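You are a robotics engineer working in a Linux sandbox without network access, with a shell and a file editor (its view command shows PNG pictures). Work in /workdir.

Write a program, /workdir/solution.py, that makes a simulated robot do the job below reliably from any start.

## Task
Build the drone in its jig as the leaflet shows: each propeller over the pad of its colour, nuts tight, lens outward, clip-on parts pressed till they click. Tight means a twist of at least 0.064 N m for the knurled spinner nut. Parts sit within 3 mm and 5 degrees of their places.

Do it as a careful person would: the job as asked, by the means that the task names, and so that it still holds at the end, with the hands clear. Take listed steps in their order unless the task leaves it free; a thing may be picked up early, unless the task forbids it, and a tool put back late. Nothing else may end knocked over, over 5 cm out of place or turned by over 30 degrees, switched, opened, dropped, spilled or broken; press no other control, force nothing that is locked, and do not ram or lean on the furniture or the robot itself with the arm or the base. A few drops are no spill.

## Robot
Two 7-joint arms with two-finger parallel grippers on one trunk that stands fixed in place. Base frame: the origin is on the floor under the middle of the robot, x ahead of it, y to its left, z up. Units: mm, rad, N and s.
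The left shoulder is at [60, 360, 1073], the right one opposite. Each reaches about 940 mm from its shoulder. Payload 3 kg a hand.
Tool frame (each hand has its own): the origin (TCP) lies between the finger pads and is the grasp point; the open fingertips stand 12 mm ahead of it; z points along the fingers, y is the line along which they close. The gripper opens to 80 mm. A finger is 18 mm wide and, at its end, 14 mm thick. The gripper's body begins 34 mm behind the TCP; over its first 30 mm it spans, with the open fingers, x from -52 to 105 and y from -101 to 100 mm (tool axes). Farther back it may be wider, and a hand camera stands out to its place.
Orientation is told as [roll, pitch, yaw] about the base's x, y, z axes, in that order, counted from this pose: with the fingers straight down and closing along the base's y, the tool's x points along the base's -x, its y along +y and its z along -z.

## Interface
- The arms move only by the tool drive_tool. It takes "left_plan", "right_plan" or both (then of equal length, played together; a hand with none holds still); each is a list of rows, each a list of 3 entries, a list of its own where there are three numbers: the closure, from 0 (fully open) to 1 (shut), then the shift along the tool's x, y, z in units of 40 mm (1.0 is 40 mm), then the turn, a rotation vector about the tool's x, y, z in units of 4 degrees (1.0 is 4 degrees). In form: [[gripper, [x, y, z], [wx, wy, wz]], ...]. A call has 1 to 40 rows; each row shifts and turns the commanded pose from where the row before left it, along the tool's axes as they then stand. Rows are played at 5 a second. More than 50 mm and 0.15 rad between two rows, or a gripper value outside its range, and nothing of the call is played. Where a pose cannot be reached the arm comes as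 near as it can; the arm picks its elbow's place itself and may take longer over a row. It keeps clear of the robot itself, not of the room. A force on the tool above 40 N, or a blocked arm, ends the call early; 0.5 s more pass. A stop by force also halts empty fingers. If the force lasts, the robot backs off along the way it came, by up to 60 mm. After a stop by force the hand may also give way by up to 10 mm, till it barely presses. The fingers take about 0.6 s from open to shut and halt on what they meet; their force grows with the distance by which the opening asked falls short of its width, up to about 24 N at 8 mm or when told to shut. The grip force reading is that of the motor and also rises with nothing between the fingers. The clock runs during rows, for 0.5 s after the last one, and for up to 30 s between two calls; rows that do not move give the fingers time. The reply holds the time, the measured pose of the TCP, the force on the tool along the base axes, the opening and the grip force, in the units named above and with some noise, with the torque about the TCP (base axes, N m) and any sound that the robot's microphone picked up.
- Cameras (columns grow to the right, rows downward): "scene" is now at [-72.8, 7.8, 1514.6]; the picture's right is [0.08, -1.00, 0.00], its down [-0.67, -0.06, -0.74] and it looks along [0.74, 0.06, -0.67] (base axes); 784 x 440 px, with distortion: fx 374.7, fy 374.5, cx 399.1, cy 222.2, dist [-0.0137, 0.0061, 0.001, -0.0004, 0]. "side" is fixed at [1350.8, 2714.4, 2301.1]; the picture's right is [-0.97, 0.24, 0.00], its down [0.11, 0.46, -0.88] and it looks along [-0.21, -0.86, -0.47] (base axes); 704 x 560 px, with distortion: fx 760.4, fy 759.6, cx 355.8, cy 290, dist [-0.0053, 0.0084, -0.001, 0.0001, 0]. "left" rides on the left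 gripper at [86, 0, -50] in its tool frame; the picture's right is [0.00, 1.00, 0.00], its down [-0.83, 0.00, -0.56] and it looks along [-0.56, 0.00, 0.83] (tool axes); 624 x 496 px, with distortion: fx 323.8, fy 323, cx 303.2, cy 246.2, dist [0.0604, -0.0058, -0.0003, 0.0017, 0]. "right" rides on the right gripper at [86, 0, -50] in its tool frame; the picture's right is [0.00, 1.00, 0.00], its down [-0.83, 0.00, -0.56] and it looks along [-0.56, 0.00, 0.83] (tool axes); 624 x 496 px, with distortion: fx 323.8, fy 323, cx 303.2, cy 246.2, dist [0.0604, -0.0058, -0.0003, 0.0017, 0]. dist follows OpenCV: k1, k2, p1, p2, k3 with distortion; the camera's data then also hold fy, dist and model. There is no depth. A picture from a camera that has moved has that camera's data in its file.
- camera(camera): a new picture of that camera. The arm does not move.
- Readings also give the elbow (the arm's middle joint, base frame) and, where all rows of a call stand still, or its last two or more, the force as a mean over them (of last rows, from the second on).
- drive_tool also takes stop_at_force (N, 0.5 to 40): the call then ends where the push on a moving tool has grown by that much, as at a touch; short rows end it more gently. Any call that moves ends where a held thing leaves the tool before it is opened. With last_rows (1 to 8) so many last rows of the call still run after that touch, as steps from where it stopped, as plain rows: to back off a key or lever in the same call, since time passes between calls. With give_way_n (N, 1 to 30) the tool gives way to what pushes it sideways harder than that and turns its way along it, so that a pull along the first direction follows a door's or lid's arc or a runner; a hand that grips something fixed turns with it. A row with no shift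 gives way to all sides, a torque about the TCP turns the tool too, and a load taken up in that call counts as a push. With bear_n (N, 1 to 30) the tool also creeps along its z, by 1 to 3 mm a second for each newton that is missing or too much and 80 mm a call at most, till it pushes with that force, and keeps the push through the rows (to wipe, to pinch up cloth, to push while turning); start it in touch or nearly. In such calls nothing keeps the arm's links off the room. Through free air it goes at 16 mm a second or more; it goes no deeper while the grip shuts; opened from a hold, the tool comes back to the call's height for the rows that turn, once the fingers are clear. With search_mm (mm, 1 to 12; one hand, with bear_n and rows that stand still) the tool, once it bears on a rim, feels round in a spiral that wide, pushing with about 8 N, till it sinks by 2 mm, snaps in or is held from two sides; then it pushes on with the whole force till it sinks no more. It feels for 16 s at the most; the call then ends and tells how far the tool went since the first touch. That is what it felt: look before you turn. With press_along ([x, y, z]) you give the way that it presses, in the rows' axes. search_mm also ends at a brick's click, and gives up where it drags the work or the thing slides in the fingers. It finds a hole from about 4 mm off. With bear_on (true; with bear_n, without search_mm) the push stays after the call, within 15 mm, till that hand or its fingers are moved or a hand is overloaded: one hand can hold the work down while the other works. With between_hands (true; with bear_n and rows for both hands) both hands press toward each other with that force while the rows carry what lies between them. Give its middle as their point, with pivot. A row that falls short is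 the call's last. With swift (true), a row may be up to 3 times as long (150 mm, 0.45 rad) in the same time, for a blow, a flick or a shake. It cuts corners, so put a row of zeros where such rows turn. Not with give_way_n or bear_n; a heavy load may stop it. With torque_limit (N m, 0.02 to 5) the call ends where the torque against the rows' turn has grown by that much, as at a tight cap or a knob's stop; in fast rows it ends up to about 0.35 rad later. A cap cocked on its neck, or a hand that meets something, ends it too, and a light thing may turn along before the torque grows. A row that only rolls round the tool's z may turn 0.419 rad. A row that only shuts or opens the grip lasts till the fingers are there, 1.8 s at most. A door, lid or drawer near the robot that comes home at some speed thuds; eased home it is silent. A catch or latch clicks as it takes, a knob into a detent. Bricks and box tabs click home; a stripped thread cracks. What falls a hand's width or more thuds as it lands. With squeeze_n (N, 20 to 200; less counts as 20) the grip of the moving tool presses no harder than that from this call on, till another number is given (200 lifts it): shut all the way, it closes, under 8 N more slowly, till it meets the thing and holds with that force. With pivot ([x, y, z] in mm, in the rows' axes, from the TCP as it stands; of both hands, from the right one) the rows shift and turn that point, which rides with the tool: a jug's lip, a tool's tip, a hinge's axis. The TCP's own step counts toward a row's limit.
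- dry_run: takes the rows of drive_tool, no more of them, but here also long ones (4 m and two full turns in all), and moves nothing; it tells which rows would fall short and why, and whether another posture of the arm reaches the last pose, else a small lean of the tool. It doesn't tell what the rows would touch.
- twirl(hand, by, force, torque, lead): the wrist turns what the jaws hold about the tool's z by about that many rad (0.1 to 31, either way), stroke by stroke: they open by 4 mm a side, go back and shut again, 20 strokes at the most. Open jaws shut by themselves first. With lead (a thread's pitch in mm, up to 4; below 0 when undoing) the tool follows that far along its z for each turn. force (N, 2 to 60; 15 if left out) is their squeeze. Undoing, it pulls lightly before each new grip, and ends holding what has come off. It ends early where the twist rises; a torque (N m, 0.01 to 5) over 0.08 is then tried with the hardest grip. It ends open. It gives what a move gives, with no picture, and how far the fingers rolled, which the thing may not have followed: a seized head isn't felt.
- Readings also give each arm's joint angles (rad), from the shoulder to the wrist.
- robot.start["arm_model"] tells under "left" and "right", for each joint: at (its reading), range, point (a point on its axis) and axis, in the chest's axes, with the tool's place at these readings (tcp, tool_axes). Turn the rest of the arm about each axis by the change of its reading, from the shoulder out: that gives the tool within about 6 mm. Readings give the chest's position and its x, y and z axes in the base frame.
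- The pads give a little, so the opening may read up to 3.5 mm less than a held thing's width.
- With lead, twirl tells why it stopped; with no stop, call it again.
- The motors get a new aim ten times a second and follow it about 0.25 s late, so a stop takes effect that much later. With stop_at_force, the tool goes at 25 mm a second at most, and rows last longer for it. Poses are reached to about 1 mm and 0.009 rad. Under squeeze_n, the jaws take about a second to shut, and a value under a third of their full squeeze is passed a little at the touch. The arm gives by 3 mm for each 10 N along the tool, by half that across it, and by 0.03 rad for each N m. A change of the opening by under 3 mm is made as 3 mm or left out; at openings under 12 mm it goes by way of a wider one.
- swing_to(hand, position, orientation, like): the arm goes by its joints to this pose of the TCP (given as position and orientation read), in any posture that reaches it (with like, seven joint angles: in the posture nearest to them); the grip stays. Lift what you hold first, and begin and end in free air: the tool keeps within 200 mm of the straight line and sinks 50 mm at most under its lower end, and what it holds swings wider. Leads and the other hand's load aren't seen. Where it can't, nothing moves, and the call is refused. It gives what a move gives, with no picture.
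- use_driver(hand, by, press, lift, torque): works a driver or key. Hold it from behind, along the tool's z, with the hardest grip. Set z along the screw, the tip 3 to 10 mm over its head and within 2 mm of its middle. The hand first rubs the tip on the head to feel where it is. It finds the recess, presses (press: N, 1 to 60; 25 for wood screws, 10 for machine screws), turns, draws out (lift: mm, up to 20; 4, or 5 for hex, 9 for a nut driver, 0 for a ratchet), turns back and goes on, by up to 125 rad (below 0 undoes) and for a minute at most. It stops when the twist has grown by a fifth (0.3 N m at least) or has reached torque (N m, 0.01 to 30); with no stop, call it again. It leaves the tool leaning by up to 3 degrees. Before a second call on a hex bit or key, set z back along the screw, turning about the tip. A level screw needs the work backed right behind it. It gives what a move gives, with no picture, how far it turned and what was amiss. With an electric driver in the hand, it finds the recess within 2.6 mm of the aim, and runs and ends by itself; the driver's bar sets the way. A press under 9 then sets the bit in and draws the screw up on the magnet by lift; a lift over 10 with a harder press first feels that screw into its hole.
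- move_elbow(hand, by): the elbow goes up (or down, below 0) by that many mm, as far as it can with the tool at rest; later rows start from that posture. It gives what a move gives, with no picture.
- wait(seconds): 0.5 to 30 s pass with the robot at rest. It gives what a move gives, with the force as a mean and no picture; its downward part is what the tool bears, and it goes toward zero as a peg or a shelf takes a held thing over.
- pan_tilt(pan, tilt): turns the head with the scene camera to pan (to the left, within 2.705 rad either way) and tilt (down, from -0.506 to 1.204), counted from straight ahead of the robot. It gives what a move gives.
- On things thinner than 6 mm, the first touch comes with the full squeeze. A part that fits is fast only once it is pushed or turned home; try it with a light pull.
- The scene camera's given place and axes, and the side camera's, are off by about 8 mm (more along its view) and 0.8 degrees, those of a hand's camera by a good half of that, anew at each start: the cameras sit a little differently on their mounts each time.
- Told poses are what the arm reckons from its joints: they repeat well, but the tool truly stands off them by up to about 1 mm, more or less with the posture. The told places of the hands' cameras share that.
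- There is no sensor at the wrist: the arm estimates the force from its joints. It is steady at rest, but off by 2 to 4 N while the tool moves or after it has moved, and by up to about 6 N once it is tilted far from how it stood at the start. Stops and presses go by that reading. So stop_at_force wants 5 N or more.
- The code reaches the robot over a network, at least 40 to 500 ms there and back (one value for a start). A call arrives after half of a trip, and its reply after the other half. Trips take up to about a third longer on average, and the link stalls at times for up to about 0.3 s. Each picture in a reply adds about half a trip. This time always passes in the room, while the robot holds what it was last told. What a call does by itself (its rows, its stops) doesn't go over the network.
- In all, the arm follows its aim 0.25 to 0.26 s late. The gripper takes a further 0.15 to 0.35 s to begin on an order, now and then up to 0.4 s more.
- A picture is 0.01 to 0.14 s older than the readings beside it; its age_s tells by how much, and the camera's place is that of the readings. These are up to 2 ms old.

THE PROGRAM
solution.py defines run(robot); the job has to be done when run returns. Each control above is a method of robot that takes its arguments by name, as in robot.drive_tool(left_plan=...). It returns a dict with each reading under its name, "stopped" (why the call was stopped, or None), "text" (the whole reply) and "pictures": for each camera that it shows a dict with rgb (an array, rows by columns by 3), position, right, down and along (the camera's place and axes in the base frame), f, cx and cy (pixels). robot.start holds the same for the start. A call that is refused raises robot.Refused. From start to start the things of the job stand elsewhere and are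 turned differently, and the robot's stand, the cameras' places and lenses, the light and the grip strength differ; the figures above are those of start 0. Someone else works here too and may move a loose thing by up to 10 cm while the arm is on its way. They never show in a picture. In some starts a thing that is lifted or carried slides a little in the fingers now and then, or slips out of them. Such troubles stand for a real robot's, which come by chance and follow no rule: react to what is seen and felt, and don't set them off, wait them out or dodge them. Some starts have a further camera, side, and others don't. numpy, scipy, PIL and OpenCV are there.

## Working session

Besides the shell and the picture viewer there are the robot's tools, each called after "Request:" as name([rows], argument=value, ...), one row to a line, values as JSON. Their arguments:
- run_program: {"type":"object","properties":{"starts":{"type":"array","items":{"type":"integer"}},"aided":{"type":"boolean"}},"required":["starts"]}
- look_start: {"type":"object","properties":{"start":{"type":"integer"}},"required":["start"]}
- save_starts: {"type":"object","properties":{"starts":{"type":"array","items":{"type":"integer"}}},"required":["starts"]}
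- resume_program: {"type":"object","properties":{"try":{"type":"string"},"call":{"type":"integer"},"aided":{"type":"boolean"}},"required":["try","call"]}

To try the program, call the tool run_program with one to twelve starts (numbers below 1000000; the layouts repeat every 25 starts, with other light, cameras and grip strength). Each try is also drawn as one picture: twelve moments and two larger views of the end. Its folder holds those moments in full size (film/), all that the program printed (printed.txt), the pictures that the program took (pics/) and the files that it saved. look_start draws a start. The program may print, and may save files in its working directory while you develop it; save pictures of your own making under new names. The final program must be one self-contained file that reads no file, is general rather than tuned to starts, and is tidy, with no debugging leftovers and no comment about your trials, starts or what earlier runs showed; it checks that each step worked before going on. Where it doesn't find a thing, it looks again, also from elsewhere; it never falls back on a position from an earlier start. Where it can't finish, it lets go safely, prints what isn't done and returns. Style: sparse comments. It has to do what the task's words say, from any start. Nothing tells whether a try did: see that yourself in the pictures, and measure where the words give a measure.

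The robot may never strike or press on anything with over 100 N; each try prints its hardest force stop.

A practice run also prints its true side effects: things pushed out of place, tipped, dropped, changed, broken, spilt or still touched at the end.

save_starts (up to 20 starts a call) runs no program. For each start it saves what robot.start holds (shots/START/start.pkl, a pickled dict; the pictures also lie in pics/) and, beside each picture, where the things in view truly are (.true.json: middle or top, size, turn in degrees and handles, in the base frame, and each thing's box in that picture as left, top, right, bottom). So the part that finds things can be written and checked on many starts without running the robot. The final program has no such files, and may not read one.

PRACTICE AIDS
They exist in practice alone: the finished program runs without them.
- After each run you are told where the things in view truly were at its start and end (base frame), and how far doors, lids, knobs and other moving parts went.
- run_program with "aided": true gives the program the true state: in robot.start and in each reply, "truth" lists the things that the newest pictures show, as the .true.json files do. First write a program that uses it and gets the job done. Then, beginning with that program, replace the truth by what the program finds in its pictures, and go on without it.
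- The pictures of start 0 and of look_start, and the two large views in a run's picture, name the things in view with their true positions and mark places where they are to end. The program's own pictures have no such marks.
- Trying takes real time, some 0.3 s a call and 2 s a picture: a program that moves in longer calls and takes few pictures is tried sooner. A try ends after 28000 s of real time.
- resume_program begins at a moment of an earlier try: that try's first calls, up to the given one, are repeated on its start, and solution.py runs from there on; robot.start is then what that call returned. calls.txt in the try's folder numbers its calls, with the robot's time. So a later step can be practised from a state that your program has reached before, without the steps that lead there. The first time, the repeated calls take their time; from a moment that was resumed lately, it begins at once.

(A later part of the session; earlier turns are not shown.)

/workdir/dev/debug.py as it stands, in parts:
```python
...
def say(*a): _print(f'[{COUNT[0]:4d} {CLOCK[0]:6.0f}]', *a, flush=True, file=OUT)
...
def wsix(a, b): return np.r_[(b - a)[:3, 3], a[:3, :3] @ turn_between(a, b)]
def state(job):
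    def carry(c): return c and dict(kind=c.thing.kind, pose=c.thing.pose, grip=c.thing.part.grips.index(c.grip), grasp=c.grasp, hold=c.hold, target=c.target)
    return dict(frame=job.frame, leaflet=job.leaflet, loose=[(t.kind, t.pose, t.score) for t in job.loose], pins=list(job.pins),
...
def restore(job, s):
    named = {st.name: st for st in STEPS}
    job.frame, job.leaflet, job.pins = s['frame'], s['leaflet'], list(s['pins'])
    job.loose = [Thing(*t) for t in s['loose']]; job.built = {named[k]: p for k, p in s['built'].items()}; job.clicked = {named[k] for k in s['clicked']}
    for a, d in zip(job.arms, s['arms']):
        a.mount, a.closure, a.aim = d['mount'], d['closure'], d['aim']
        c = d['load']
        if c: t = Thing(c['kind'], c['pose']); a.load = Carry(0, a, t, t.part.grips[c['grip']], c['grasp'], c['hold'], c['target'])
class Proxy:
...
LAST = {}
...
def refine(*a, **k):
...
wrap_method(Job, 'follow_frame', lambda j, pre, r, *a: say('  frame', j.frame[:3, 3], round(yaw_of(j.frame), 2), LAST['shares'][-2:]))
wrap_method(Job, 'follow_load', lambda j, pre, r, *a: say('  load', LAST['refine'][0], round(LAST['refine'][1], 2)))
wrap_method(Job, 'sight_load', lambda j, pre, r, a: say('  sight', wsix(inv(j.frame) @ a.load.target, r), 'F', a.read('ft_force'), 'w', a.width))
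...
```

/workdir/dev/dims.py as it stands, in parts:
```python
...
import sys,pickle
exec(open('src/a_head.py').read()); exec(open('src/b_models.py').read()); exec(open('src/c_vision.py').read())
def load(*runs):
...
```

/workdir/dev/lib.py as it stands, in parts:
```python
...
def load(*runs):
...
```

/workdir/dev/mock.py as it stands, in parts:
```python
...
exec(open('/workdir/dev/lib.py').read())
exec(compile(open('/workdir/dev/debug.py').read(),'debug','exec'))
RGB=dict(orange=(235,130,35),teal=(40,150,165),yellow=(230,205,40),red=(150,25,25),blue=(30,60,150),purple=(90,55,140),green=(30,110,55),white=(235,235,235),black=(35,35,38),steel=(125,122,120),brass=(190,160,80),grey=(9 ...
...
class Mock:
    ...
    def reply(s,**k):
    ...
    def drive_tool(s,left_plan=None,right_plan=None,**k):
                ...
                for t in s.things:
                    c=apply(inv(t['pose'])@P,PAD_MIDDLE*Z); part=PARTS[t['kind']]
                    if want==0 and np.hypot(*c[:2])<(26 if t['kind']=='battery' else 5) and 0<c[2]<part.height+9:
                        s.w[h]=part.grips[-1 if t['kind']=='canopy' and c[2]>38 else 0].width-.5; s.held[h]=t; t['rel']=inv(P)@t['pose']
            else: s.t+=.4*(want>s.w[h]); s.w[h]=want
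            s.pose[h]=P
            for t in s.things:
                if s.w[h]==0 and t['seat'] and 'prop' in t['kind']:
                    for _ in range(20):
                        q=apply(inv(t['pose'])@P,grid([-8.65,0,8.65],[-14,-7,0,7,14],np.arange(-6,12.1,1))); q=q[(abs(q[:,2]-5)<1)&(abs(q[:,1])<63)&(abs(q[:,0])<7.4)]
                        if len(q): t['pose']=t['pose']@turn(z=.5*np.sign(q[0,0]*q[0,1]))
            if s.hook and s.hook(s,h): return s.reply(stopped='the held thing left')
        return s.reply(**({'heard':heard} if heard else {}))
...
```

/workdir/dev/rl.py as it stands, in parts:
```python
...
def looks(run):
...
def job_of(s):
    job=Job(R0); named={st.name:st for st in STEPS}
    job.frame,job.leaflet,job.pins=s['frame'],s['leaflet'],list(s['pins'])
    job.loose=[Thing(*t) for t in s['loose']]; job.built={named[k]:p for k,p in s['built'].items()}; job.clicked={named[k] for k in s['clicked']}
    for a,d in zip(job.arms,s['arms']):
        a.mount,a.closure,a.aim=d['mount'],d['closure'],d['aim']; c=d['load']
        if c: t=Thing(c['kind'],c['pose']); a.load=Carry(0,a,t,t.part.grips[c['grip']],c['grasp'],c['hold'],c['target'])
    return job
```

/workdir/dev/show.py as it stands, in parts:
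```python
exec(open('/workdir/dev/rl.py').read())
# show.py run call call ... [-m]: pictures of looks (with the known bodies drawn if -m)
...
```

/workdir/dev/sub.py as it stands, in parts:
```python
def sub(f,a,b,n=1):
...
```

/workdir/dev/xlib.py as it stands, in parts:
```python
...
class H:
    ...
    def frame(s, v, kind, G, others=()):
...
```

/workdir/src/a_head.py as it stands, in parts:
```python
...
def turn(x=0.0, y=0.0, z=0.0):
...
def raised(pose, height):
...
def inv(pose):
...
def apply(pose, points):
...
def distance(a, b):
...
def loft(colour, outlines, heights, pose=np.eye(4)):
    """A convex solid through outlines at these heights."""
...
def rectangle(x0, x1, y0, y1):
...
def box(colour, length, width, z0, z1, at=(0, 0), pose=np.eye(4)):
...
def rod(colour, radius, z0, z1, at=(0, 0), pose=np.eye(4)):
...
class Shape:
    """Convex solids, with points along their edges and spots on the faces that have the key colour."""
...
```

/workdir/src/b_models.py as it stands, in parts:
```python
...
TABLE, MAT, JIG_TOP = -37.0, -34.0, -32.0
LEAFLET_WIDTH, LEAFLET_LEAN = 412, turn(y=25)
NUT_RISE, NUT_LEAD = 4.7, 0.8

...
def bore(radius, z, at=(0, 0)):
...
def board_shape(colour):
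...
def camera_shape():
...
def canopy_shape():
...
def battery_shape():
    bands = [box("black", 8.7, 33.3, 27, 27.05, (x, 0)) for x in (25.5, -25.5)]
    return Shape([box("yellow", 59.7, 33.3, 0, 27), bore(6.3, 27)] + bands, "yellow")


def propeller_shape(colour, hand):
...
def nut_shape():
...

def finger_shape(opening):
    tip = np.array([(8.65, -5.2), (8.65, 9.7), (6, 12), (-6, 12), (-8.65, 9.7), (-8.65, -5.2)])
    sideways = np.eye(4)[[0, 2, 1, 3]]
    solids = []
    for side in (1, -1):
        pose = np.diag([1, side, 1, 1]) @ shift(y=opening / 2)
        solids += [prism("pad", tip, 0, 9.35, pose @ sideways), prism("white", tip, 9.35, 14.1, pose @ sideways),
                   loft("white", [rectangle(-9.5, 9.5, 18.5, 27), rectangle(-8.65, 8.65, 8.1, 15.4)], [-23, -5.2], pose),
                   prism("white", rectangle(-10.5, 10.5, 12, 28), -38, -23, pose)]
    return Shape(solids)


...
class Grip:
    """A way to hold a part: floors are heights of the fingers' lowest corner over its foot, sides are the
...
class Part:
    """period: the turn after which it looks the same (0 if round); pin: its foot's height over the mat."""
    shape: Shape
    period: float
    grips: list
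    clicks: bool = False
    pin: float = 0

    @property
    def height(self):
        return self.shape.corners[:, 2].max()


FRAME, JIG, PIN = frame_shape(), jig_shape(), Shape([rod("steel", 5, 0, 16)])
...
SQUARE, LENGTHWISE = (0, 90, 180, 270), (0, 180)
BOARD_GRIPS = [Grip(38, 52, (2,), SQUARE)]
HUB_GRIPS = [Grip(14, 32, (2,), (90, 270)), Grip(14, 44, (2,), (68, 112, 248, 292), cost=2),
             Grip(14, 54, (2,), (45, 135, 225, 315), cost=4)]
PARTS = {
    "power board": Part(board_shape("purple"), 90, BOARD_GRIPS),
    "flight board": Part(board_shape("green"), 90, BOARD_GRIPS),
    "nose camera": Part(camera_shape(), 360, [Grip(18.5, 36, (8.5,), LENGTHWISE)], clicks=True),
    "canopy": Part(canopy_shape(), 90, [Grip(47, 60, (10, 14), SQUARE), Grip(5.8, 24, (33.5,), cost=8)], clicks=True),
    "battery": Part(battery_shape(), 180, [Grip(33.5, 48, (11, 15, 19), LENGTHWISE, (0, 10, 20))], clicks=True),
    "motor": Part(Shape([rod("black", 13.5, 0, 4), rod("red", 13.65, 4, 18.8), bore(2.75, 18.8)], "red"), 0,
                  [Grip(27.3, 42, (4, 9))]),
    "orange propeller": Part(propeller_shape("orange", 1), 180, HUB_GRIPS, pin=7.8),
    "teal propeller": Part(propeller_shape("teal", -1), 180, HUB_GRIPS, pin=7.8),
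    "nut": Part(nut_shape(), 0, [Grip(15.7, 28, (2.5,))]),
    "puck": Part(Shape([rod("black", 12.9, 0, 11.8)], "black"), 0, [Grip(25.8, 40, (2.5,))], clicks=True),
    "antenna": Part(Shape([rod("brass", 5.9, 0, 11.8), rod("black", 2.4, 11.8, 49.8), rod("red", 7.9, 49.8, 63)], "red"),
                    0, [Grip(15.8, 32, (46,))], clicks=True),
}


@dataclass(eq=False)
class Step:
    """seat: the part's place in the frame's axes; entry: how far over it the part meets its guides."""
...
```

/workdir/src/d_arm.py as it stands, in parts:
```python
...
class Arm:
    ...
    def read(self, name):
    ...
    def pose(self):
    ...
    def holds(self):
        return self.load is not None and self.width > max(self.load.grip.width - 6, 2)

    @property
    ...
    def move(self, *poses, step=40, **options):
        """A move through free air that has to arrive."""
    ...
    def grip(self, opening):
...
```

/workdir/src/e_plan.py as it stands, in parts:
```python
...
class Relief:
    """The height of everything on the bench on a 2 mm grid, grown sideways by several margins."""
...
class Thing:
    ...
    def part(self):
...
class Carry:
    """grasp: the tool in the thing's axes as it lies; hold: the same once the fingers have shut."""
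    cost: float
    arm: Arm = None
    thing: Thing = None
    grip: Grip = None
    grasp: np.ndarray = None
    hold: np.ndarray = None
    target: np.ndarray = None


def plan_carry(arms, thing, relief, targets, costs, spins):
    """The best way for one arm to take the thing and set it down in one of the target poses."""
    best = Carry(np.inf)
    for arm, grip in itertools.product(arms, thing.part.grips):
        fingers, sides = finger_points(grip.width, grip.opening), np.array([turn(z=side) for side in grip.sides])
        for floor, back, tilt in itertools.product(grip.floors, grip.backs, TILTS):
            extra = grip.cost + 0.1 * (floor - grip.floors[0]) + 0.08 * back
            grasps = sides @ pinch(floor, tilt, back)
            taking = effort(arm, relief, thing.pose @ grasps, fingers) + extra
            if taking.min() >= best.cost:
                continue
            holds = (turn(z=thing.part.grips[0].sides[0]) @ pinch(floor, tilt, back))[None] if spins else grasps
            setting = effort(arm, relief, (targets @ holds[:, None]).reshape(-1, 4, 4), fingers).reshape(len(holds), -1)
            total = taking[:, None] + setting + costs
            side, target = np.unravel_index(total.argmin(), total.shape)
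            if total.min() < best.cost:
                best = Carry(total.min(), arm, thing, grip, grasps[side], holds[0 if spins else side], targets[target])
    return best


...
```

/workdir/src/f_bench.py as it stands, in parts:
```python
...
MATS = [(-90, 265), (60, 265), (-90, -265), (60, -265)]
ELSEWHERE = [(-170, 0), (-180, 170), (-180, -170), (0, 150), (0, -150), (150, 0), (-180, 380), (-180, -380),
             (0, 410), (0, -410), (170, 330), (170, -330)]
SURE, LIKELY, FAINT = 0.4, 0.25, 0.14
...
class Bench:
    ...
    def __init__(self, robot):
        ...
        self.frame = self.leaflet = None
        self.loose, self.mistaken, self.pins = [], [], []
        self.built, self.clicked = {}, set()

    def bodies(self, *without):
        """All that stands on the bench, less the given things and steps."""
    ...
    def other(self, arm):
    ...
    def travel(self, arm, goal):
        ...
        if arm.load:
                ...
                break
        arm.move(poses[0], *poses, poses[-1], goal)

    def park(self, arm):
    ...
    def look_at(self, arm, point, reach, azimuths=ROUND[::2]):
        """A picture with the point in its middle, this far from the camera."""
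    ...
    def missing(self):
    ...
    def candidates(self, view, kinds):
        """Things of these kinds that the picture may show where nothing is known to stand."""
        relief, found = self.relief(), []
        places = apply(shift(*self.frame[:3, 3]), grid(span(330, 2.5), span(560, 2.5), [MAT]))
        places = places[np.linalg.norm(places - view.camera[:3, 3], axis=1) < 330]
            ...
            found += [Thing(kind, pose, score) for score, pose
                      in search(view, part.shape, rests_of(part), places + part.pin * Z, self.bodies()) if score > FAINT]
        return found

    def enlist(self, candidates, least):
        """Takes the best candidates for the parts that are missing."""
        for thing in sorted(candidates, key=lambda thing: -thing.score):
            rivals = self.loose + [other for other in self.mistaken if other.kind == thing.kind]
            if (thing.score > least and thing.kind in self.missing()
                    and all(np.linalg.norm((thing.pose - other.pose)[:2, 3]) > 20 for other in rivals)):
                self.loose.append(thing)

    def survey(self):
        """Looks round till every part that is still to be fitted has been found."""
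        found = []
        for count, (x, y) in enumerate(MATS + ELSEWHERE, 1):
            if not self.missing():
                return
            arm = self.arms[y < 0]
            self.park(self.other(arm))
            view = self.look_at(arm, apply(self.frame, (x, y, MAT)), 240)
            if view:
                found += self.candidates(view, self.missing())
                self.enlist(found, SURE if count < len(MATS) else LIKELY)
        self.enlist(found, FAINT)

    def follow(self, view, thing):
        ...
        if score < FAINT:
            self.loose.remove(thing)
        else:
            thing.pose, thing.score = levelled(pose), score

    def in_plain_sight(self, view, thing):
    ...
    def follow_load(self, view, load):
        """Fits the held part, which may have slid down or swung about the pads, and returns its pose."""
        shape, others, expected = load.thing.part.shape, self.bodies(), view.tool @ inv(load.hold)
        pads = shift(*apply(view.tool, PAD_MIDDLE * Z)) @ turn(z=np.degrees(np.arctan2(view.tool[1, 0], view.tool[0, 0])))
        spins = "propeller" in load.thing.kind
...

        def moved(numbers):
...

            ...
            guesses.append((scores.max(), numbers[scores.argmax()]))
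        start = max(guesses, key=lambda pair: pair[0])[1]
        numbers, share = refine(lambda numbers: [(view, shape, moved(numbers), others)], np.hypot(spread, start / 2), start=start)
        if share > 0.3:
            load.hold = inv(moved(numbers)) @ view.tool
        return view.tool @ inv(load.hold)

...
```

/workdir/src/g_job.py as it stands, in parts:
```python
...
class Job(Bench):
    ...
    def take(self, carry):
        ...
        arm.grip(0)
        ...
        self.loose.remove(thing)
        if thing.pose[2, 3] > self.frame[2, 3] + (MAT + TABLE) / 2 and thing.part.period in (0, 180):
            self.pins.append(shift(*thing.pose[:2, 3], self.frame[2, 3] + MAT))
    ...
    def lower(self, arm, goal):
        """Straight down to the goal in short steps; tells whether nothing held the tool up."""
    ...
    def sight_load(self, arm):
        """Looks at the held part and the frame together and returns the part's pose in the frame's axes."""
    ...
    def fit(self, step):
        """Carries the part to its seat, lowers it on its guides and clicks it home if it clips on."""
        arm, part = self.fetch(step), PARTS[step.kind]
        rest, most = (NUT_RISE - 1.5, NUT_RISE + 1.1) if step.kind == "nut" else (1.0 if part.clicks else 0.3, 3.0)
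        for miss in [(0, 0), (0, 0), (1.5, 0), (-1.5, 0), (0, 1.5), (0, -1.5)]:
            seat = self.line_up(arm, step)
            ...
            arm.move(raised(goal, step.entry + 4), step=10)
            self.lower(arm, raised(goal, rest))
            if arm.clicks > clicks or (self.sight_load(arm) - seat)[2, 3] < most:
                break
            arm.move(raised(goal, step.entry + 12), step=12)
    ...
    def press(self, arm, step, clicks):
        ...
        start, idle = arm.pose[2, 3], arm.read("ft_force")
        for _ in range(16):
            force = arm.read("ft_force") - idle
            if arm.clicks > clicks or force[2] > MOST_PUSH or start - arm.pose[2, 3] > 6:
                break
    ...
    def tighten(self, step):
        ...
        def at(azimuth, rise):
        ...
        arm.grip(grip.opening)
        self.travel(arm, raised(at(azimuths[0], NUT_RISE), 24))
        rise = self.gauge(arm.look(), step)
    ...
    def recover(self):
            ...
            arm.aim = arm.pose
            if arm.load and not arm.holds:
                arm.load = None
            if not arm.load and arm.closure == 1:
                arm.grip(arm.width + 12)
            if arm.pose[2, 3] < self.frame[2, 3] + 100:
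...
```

View /workdir/v/a.png

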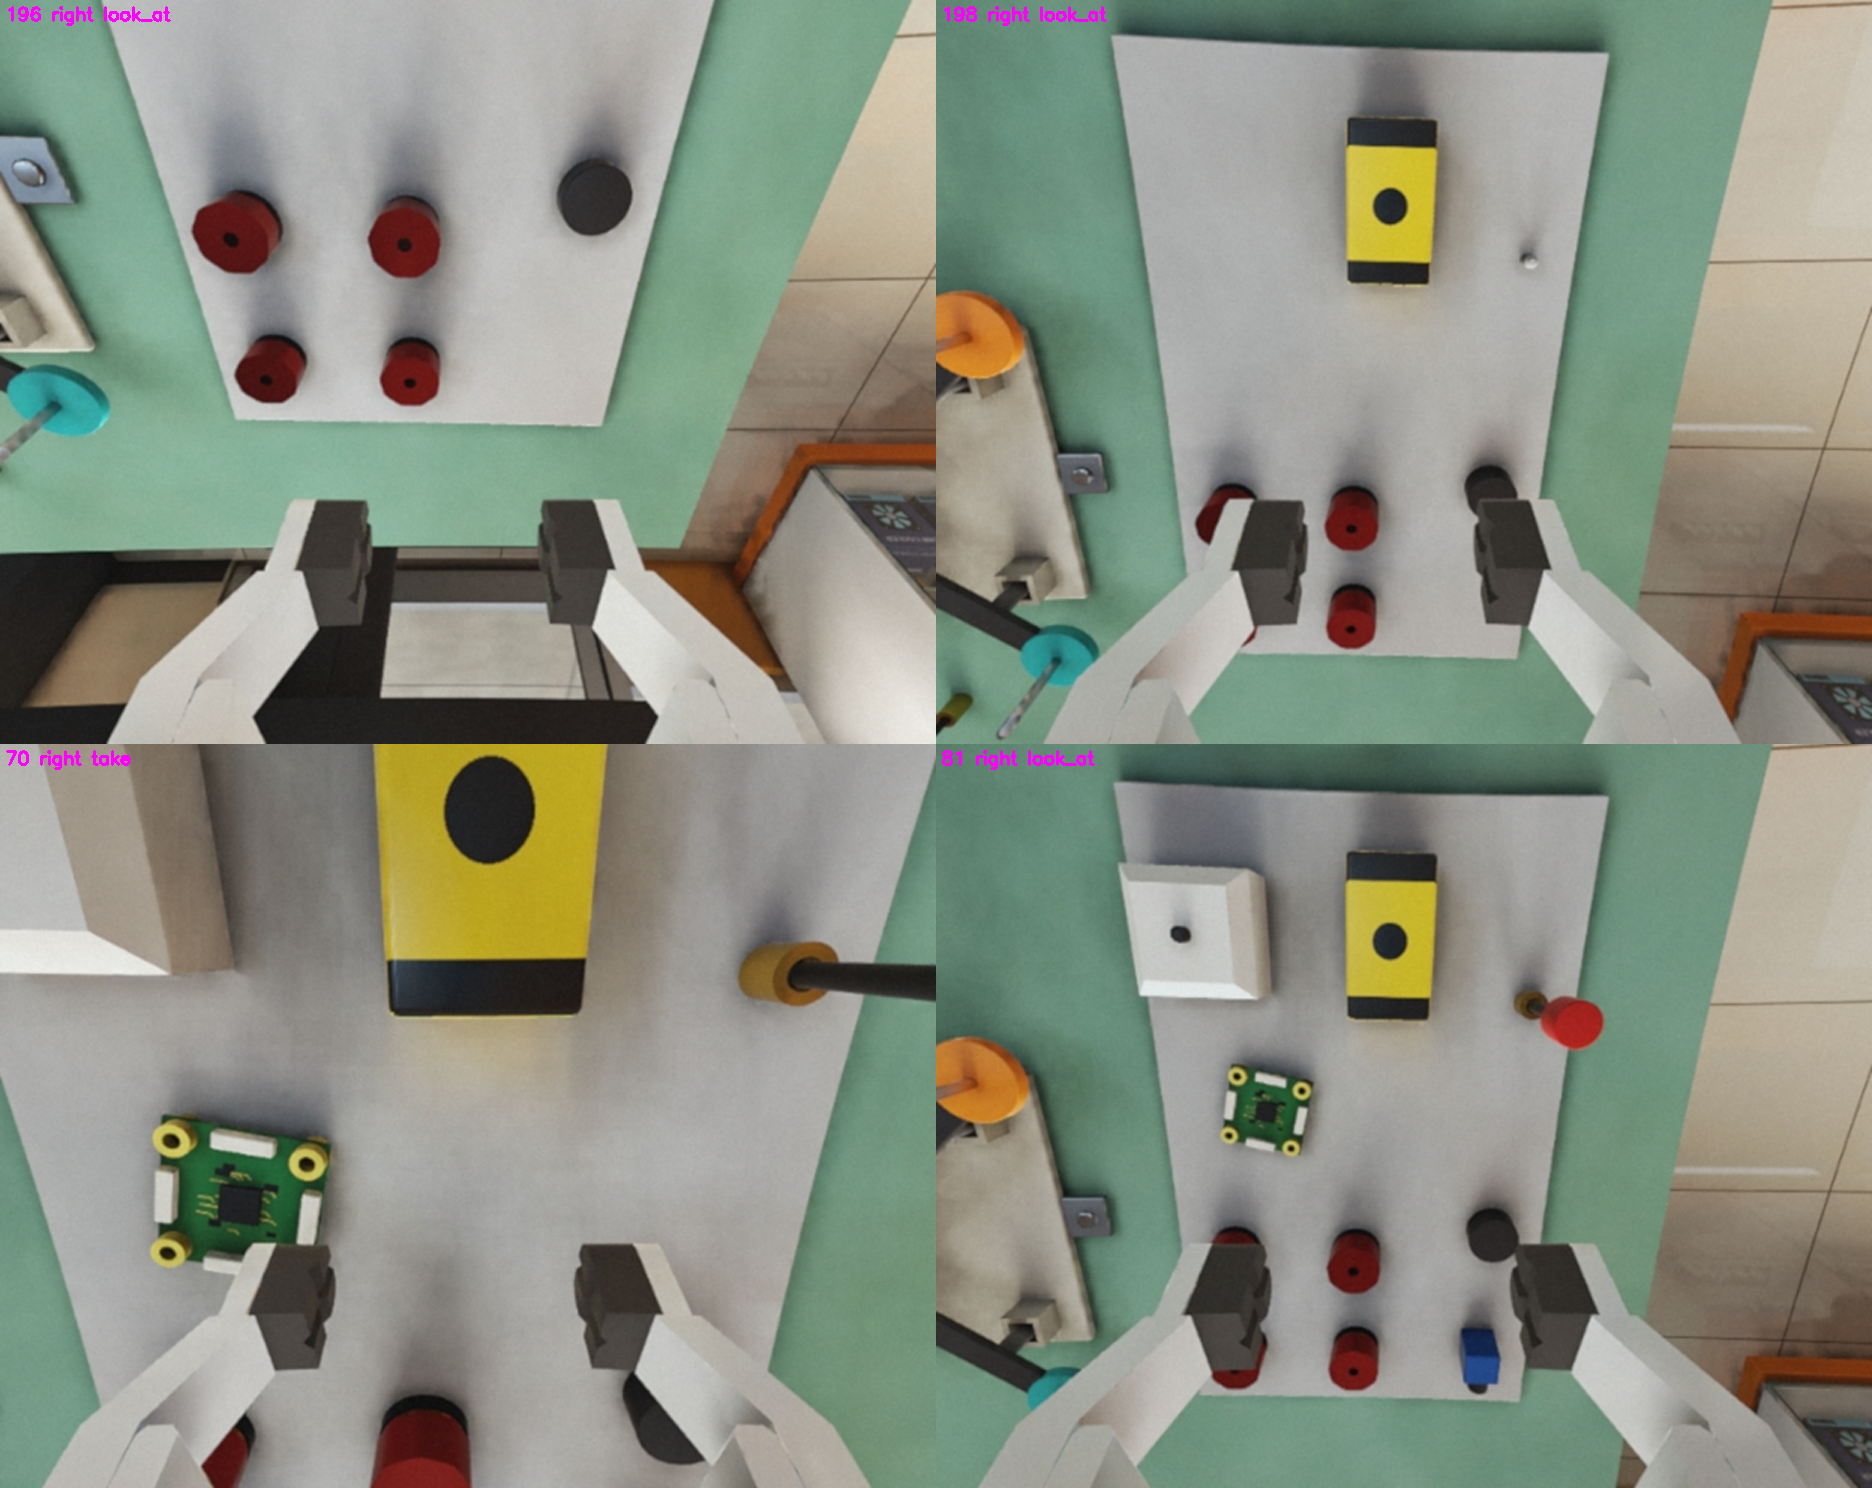

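```bash
cd /workdir
python3 - <<'EOF'
exec(open('dev/sub.py').read())
B='src/b_models.py'
sub(B,'''    bands = [box("black", 8.7, 33.3, 27, 27.05, (x, 0)) for x in (25.5, -25.5)]
    return Shape([box("yellow", 59.7, 33.3, 0, 27), bore(6.3, 27)] + bands, "yellow")
''','''    foot, top = rectangle(-29.95, 29.95, -16.6, 16.6), rectangle(-28.9, 28.9, -15.55, 15.55)
    band = [rectangle(20.6, 29.97, -16.62, 16.62), rectangle(20.6, 28.9, -15.55, 15.55)]
    bands = [loft("black", band, [26.25, 27.33], turn(z=end)) for end in (0, 180)]
    return Shape([loft("yellow", [foot, foot, top], [0, 26.25, 27.3]), bore(6.8, 27.3)] + bands, "yellow")
''')
sub(B,'''    """period: the turn after which it looks the same (0 if round); pin: its foot's height over the mat."""
    shape: Shape
    period: float
    grips: list
    clicks: bool = False
    pin: float = 0
''','''    """period: the turn after which it looks the same (0 if round); proud: how far over its seat a light push
    leaves it; pin: its foot's height over the mat, if it comes on a pin."""
    shape: Shape
    period: float
    grips: list
    clicks: bool = False
    proud: float = 0
    pin: float = None
''')
s=open(B).read(); a=s.index('PARTS = {'); b=s.index('@dataclass(eq=False)\nclass Step')
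s=s[:a]+'''PARTS = {
    "power board": Part(board_shape("purple"), 90, BOARD_GRIPS),
    "flight board": Part(board_shape("green"), 90, BOARD_GRIPS),
    "nose camera": Part(camera_shape(), 360, [Grip(18.5, 36, (8.5,), LENGTHWISE)], True, 1.5),
    "canopy": Part(canopy_shape(), 90, [Grip(47, 60, (10, 14), SQUARE), Grip(5.8, 24, (33.5,), cost=8)], True, 1.5),
    "battery": Part(battery_shape(), 180, [Grip(33.5, 48, (11, 15, 19), LENGTHWISE, (0, 10, 20))], True, 5.5),
    "motor": Part(motor_shape(), 0, [Grip(27.3, 42, (4, 9))], pin=0),
    "orange propeller": Part(propeller_shape("orange", 1), 180, HUB_GRIPS, pin=7.8),
    "teal propeller": Part(propeller_shape("teal", -1), 180, HUB_GRIPS, pin=7.8),
    "nut": Part(nut_shape(), 0, [Grip(15.7, 28, (2.5,))], proud=4.4, pin=0),
    "puck": Part(Shape([rod("black", 12.9, 0, 11.8)], "black"), 0, [Grip(25.8, 40, (2.5,))], True, 1.5, 0),
    "antenna": Part(antenna_shape(), 0, [Grip(15.8, 32, (46,))], True, 1.5, 0),
}


'''+s[b:]
s=s.replace('''def finger_shape(opening):''','''def motor_shape():
    return Shape([rod("black", 13.5, 0, 4), rod("red", 13.65, 4, 18.8), bore(2.75, 18.8)], "red")


def antenna_shape():
    return Shape([rod("brass", 5.9, 0, 11.8), rod("black", 2.4, 11.8, 49.8), rod("red", 7.9, 49.8, 63)], "red")


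def finger_shape(opening):''').replace('NUT_RISE, NUT_LEAD = 4.7, 0.8','NUT_LEAD = 0.8')
open(B,'w').write(s)

D='src/d_arm.py'
sub(D,'''        return self.load is not None and self.width > max(self.load.grip.width - 6, 2)
''','''        lost = "left the tool" in str(self.reply.get("stopped"))
        return self.load is not None and not lost and self.width > max(self.load.grip.width - 6, 2)
''')
E='src/e_plan.py'
sub(E,'''    """grasp: the tool in the thing's axes as it lies; hold: the same once the fingers have shut."""''',
'''    """The tool in the thing's axes: grasp as it lies, gripped once the fingers have shut, hold as last seen."""''')
sub(E,'''    hold: np.ndarray = None
    target''','''    gripped: np.ndarray = None
    hold: np.ndarray = None
    target''')
sub(E,'''                best = Carry(total.min(), arm, thing, grip, grasps[side], holds[0 if spins else side], targets[target])''',
'''                hold = holds[0 if spins else side]
                best = Carry(total.min(), arm, thing, grip, grasps[side], hold, hold, targets[target])''')
F='src/f_bench.py'
sub(F,'''self.loose, self.mistaken, self.pins = [], [], []''','''self.loose, self.mistaken, self.pins, self.clues = [], [], [], []''')
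sub(F,'''        arm.move(poses[0], *poses, poses[-1], goal)
''','''        arm.move(poses[0], *poses, poses[-1], *np.linspace(poses[-1], goal, int(distance(poses[-1], goal) / 20) + 2)[1:])
''')
sub(F,'''        relief, found = self.relief(), []
''','''        bodies, found = [body for body in self.bodies() if body[0] is not PIN], []
        relief = Relief(self.frame, bodies)
''')
sub(F,'''places + part.pin * Z, self.bodies()) if''','''places + (part.pin or 0) * Z, bodies) if''')
sub(F,'''            rivals = self.loose + [other for other in self.mistaken if other.kind == thing.kind]
            if (thing.score > least and thing.kind in self.missing()
                    and all(np.linalg.norm((thing.pose - other.pose)[:2, 3]) > 20 for other in rivals)):
                self.loose.append(thing)
''','''            taken = any(distance(thing.pose, other.pose) < 20 for other in self.loose)
            doubted = any(distance(thing.pose, other.pose) < 8 and other.kind == thing.kind for other in self.mistaken)
            if thing.score > (SURE if doubted else least) and thing.kind in self.missing() and not taken:
                self.loose.append(thing)
                self.pins = [pin for pin in self.pins if distance(pin, thing.pose) > 12]
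''')
sub(F,'''        found = []
        for count, (x, y) in enumerate(MATS + ELSEWHERE, 1):
            if not self.missing():
                return
            arm = self.arms[y < 0]
            self.park(self.other(arm))
            view = self.look_at(arm, apply(self.frame, (x, y, MAT)), 240)
            if view:
                found += self.candidates(view, self.missing())
                self.enlist(found, SURE if count < len(MATS) else LIKELY)
        self.enlist(found, FAINT)
''','''        found, spots = [], MATS + ELSEWHERE
        clues, self.clues = [apply(inv(self.frame), clue)[:2] for clue in self.clues], []
        if clues:
            spots = clues + sorted(spots, key=lambda spot: np.linalg.norm(spot - clues[0]))
        for count, (x, y) in enumerate(spots, 1):
            if not self.missing():
                return
            arm = self.arms[int(y < 0)]
            self.park(self.other(arm))
            view = self.look_at(arm, apply(self.frame, (x, y, MAT)), 240)
            if view:
                found += self.candidates(view, self.missing())
                self.enlist(found, SURE if count < len(MATS) else LIKELY)
        self.enlist(found, FAINT)
''')
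sub(F,'''            self.loose.remove(thing)
        else:''','''            self.loose.remove(thing)
            self.mistaken.append(thing)
            self.clues.append(thing.pose[:3, 3])
        else:''')
sub(F,'''view.tool @ inv(load.hold)
        pads''','''view.tool @ inv(load.gripped)
        pads''')
sub(F,'''        start = max(guesses, key=lambda pair: pair[0])[1]
        numbers, share = refine(lambda numbers: [(view, shape, moved(numbers), others)], np.hypot(spread, start / 2), start=start)
        if share > 0.3:
''','''        fits = [refine(lambda numbers: [(view, shape, moved(numbers), others)], np.hypot(spread, start / 2), start=start)
                for start in (np.zeros(6), max(guesses, key=lambda pair: pair[0])[1])]
        numbers, share = max(fits, key=lambda fit: fit[1] - 0.03 * np.linalg.norm(fit[0] / spread))
        if share > 0.3:
''')
G='src/g_job.py'
sub(G,'''        if thing.pose[2, 3] > self.frame[2, 3] + (MAT + TABLE) / 2 and thing.part.period in (0, 180):''',
'''        if thing.part.pin is not None and thing.pose[2, 3] > self.frame[2, 3] + (MAT + TABLE) / 2:''')
sub(G,'''        rest, most = (NUT_RISE - 1.5, NUT_RISE + 1.1) if step.kind == "nut" else (1.0 if part.clicks else 0.3, 3.0)
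''','''        most = max(part.proud + 1.5, 3)
''')
sub(G,'''            self.lower(arm, raised(goal, rest))
            if arm.clicks > clicks or (self.sight_load(arm) - seat)[2, 3] < most:
''','''            self.lower(arm, raised(goal, max(part.proud - 1.5, 0.3)))
            if arm.clicks > clicks or (arm.pose - goal)[2, 3] < most or (self.sight_load(arm) - seat)[2, 3] < most:
''')
sub(G,'''start - arm.pose[2, 3] > 6:''','''start - arm.pose[2, 3] > PARTS[step.kind].proud + 4:''')
sub(G,'''        for _ in range(16):
            force''','''        for _ in range(20):
            force''')
sub(G,'''raised(at(azimuths[0], NUT_RISE), 24)''','''raised(at(azimuths[0], PARTS["nut"].proud), 24)''')
sub(G,'''            if arm.load and not arm.holds:
                arm.load = None
''','''            if arm.load and not arm.holds:
                self.clues += [arm.pose[:3, 3], arm.load.thing.pose[:3, 3]]
                arm.load = None
''')
for f in ('dev/debug.py','dev/rl.py'):
    sub(f,"c['grasp'], c['hold']," if 'debug' in f else "c['grasp'],c['hold'],", "c['grasp'], c.get('gripped', c['hold']), c['hold']," )
sub('dev/debug.py',"grasp=c.grasp, hold","grasp=c.grasp, gripped=c.gripped, hold")
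sub('dev/debug.py',"say('  load', LAST['refine'][0], round(LAST['refine'][1], 2))","say('  load', wsix(a[0].tool @ inv(a[1].gripped), r), LAST['shares'])")
EOF
grep -n "NUT_RISE\|\.pin\b" src/*.py dev/mock.py dev/p3.py; dev/mk.sh
```

```text
src/f_bench.py:115:                      in search(view, part.shape, rests_of(part), places + (part.pin or 0) * Z, bodies) if score > FAINT]
src/g_job.py:98:        if thing.part.pin is not None and thing.pose[2, 3] > self.frame[2, 3] + (MAT + TABLE) / 2:
```

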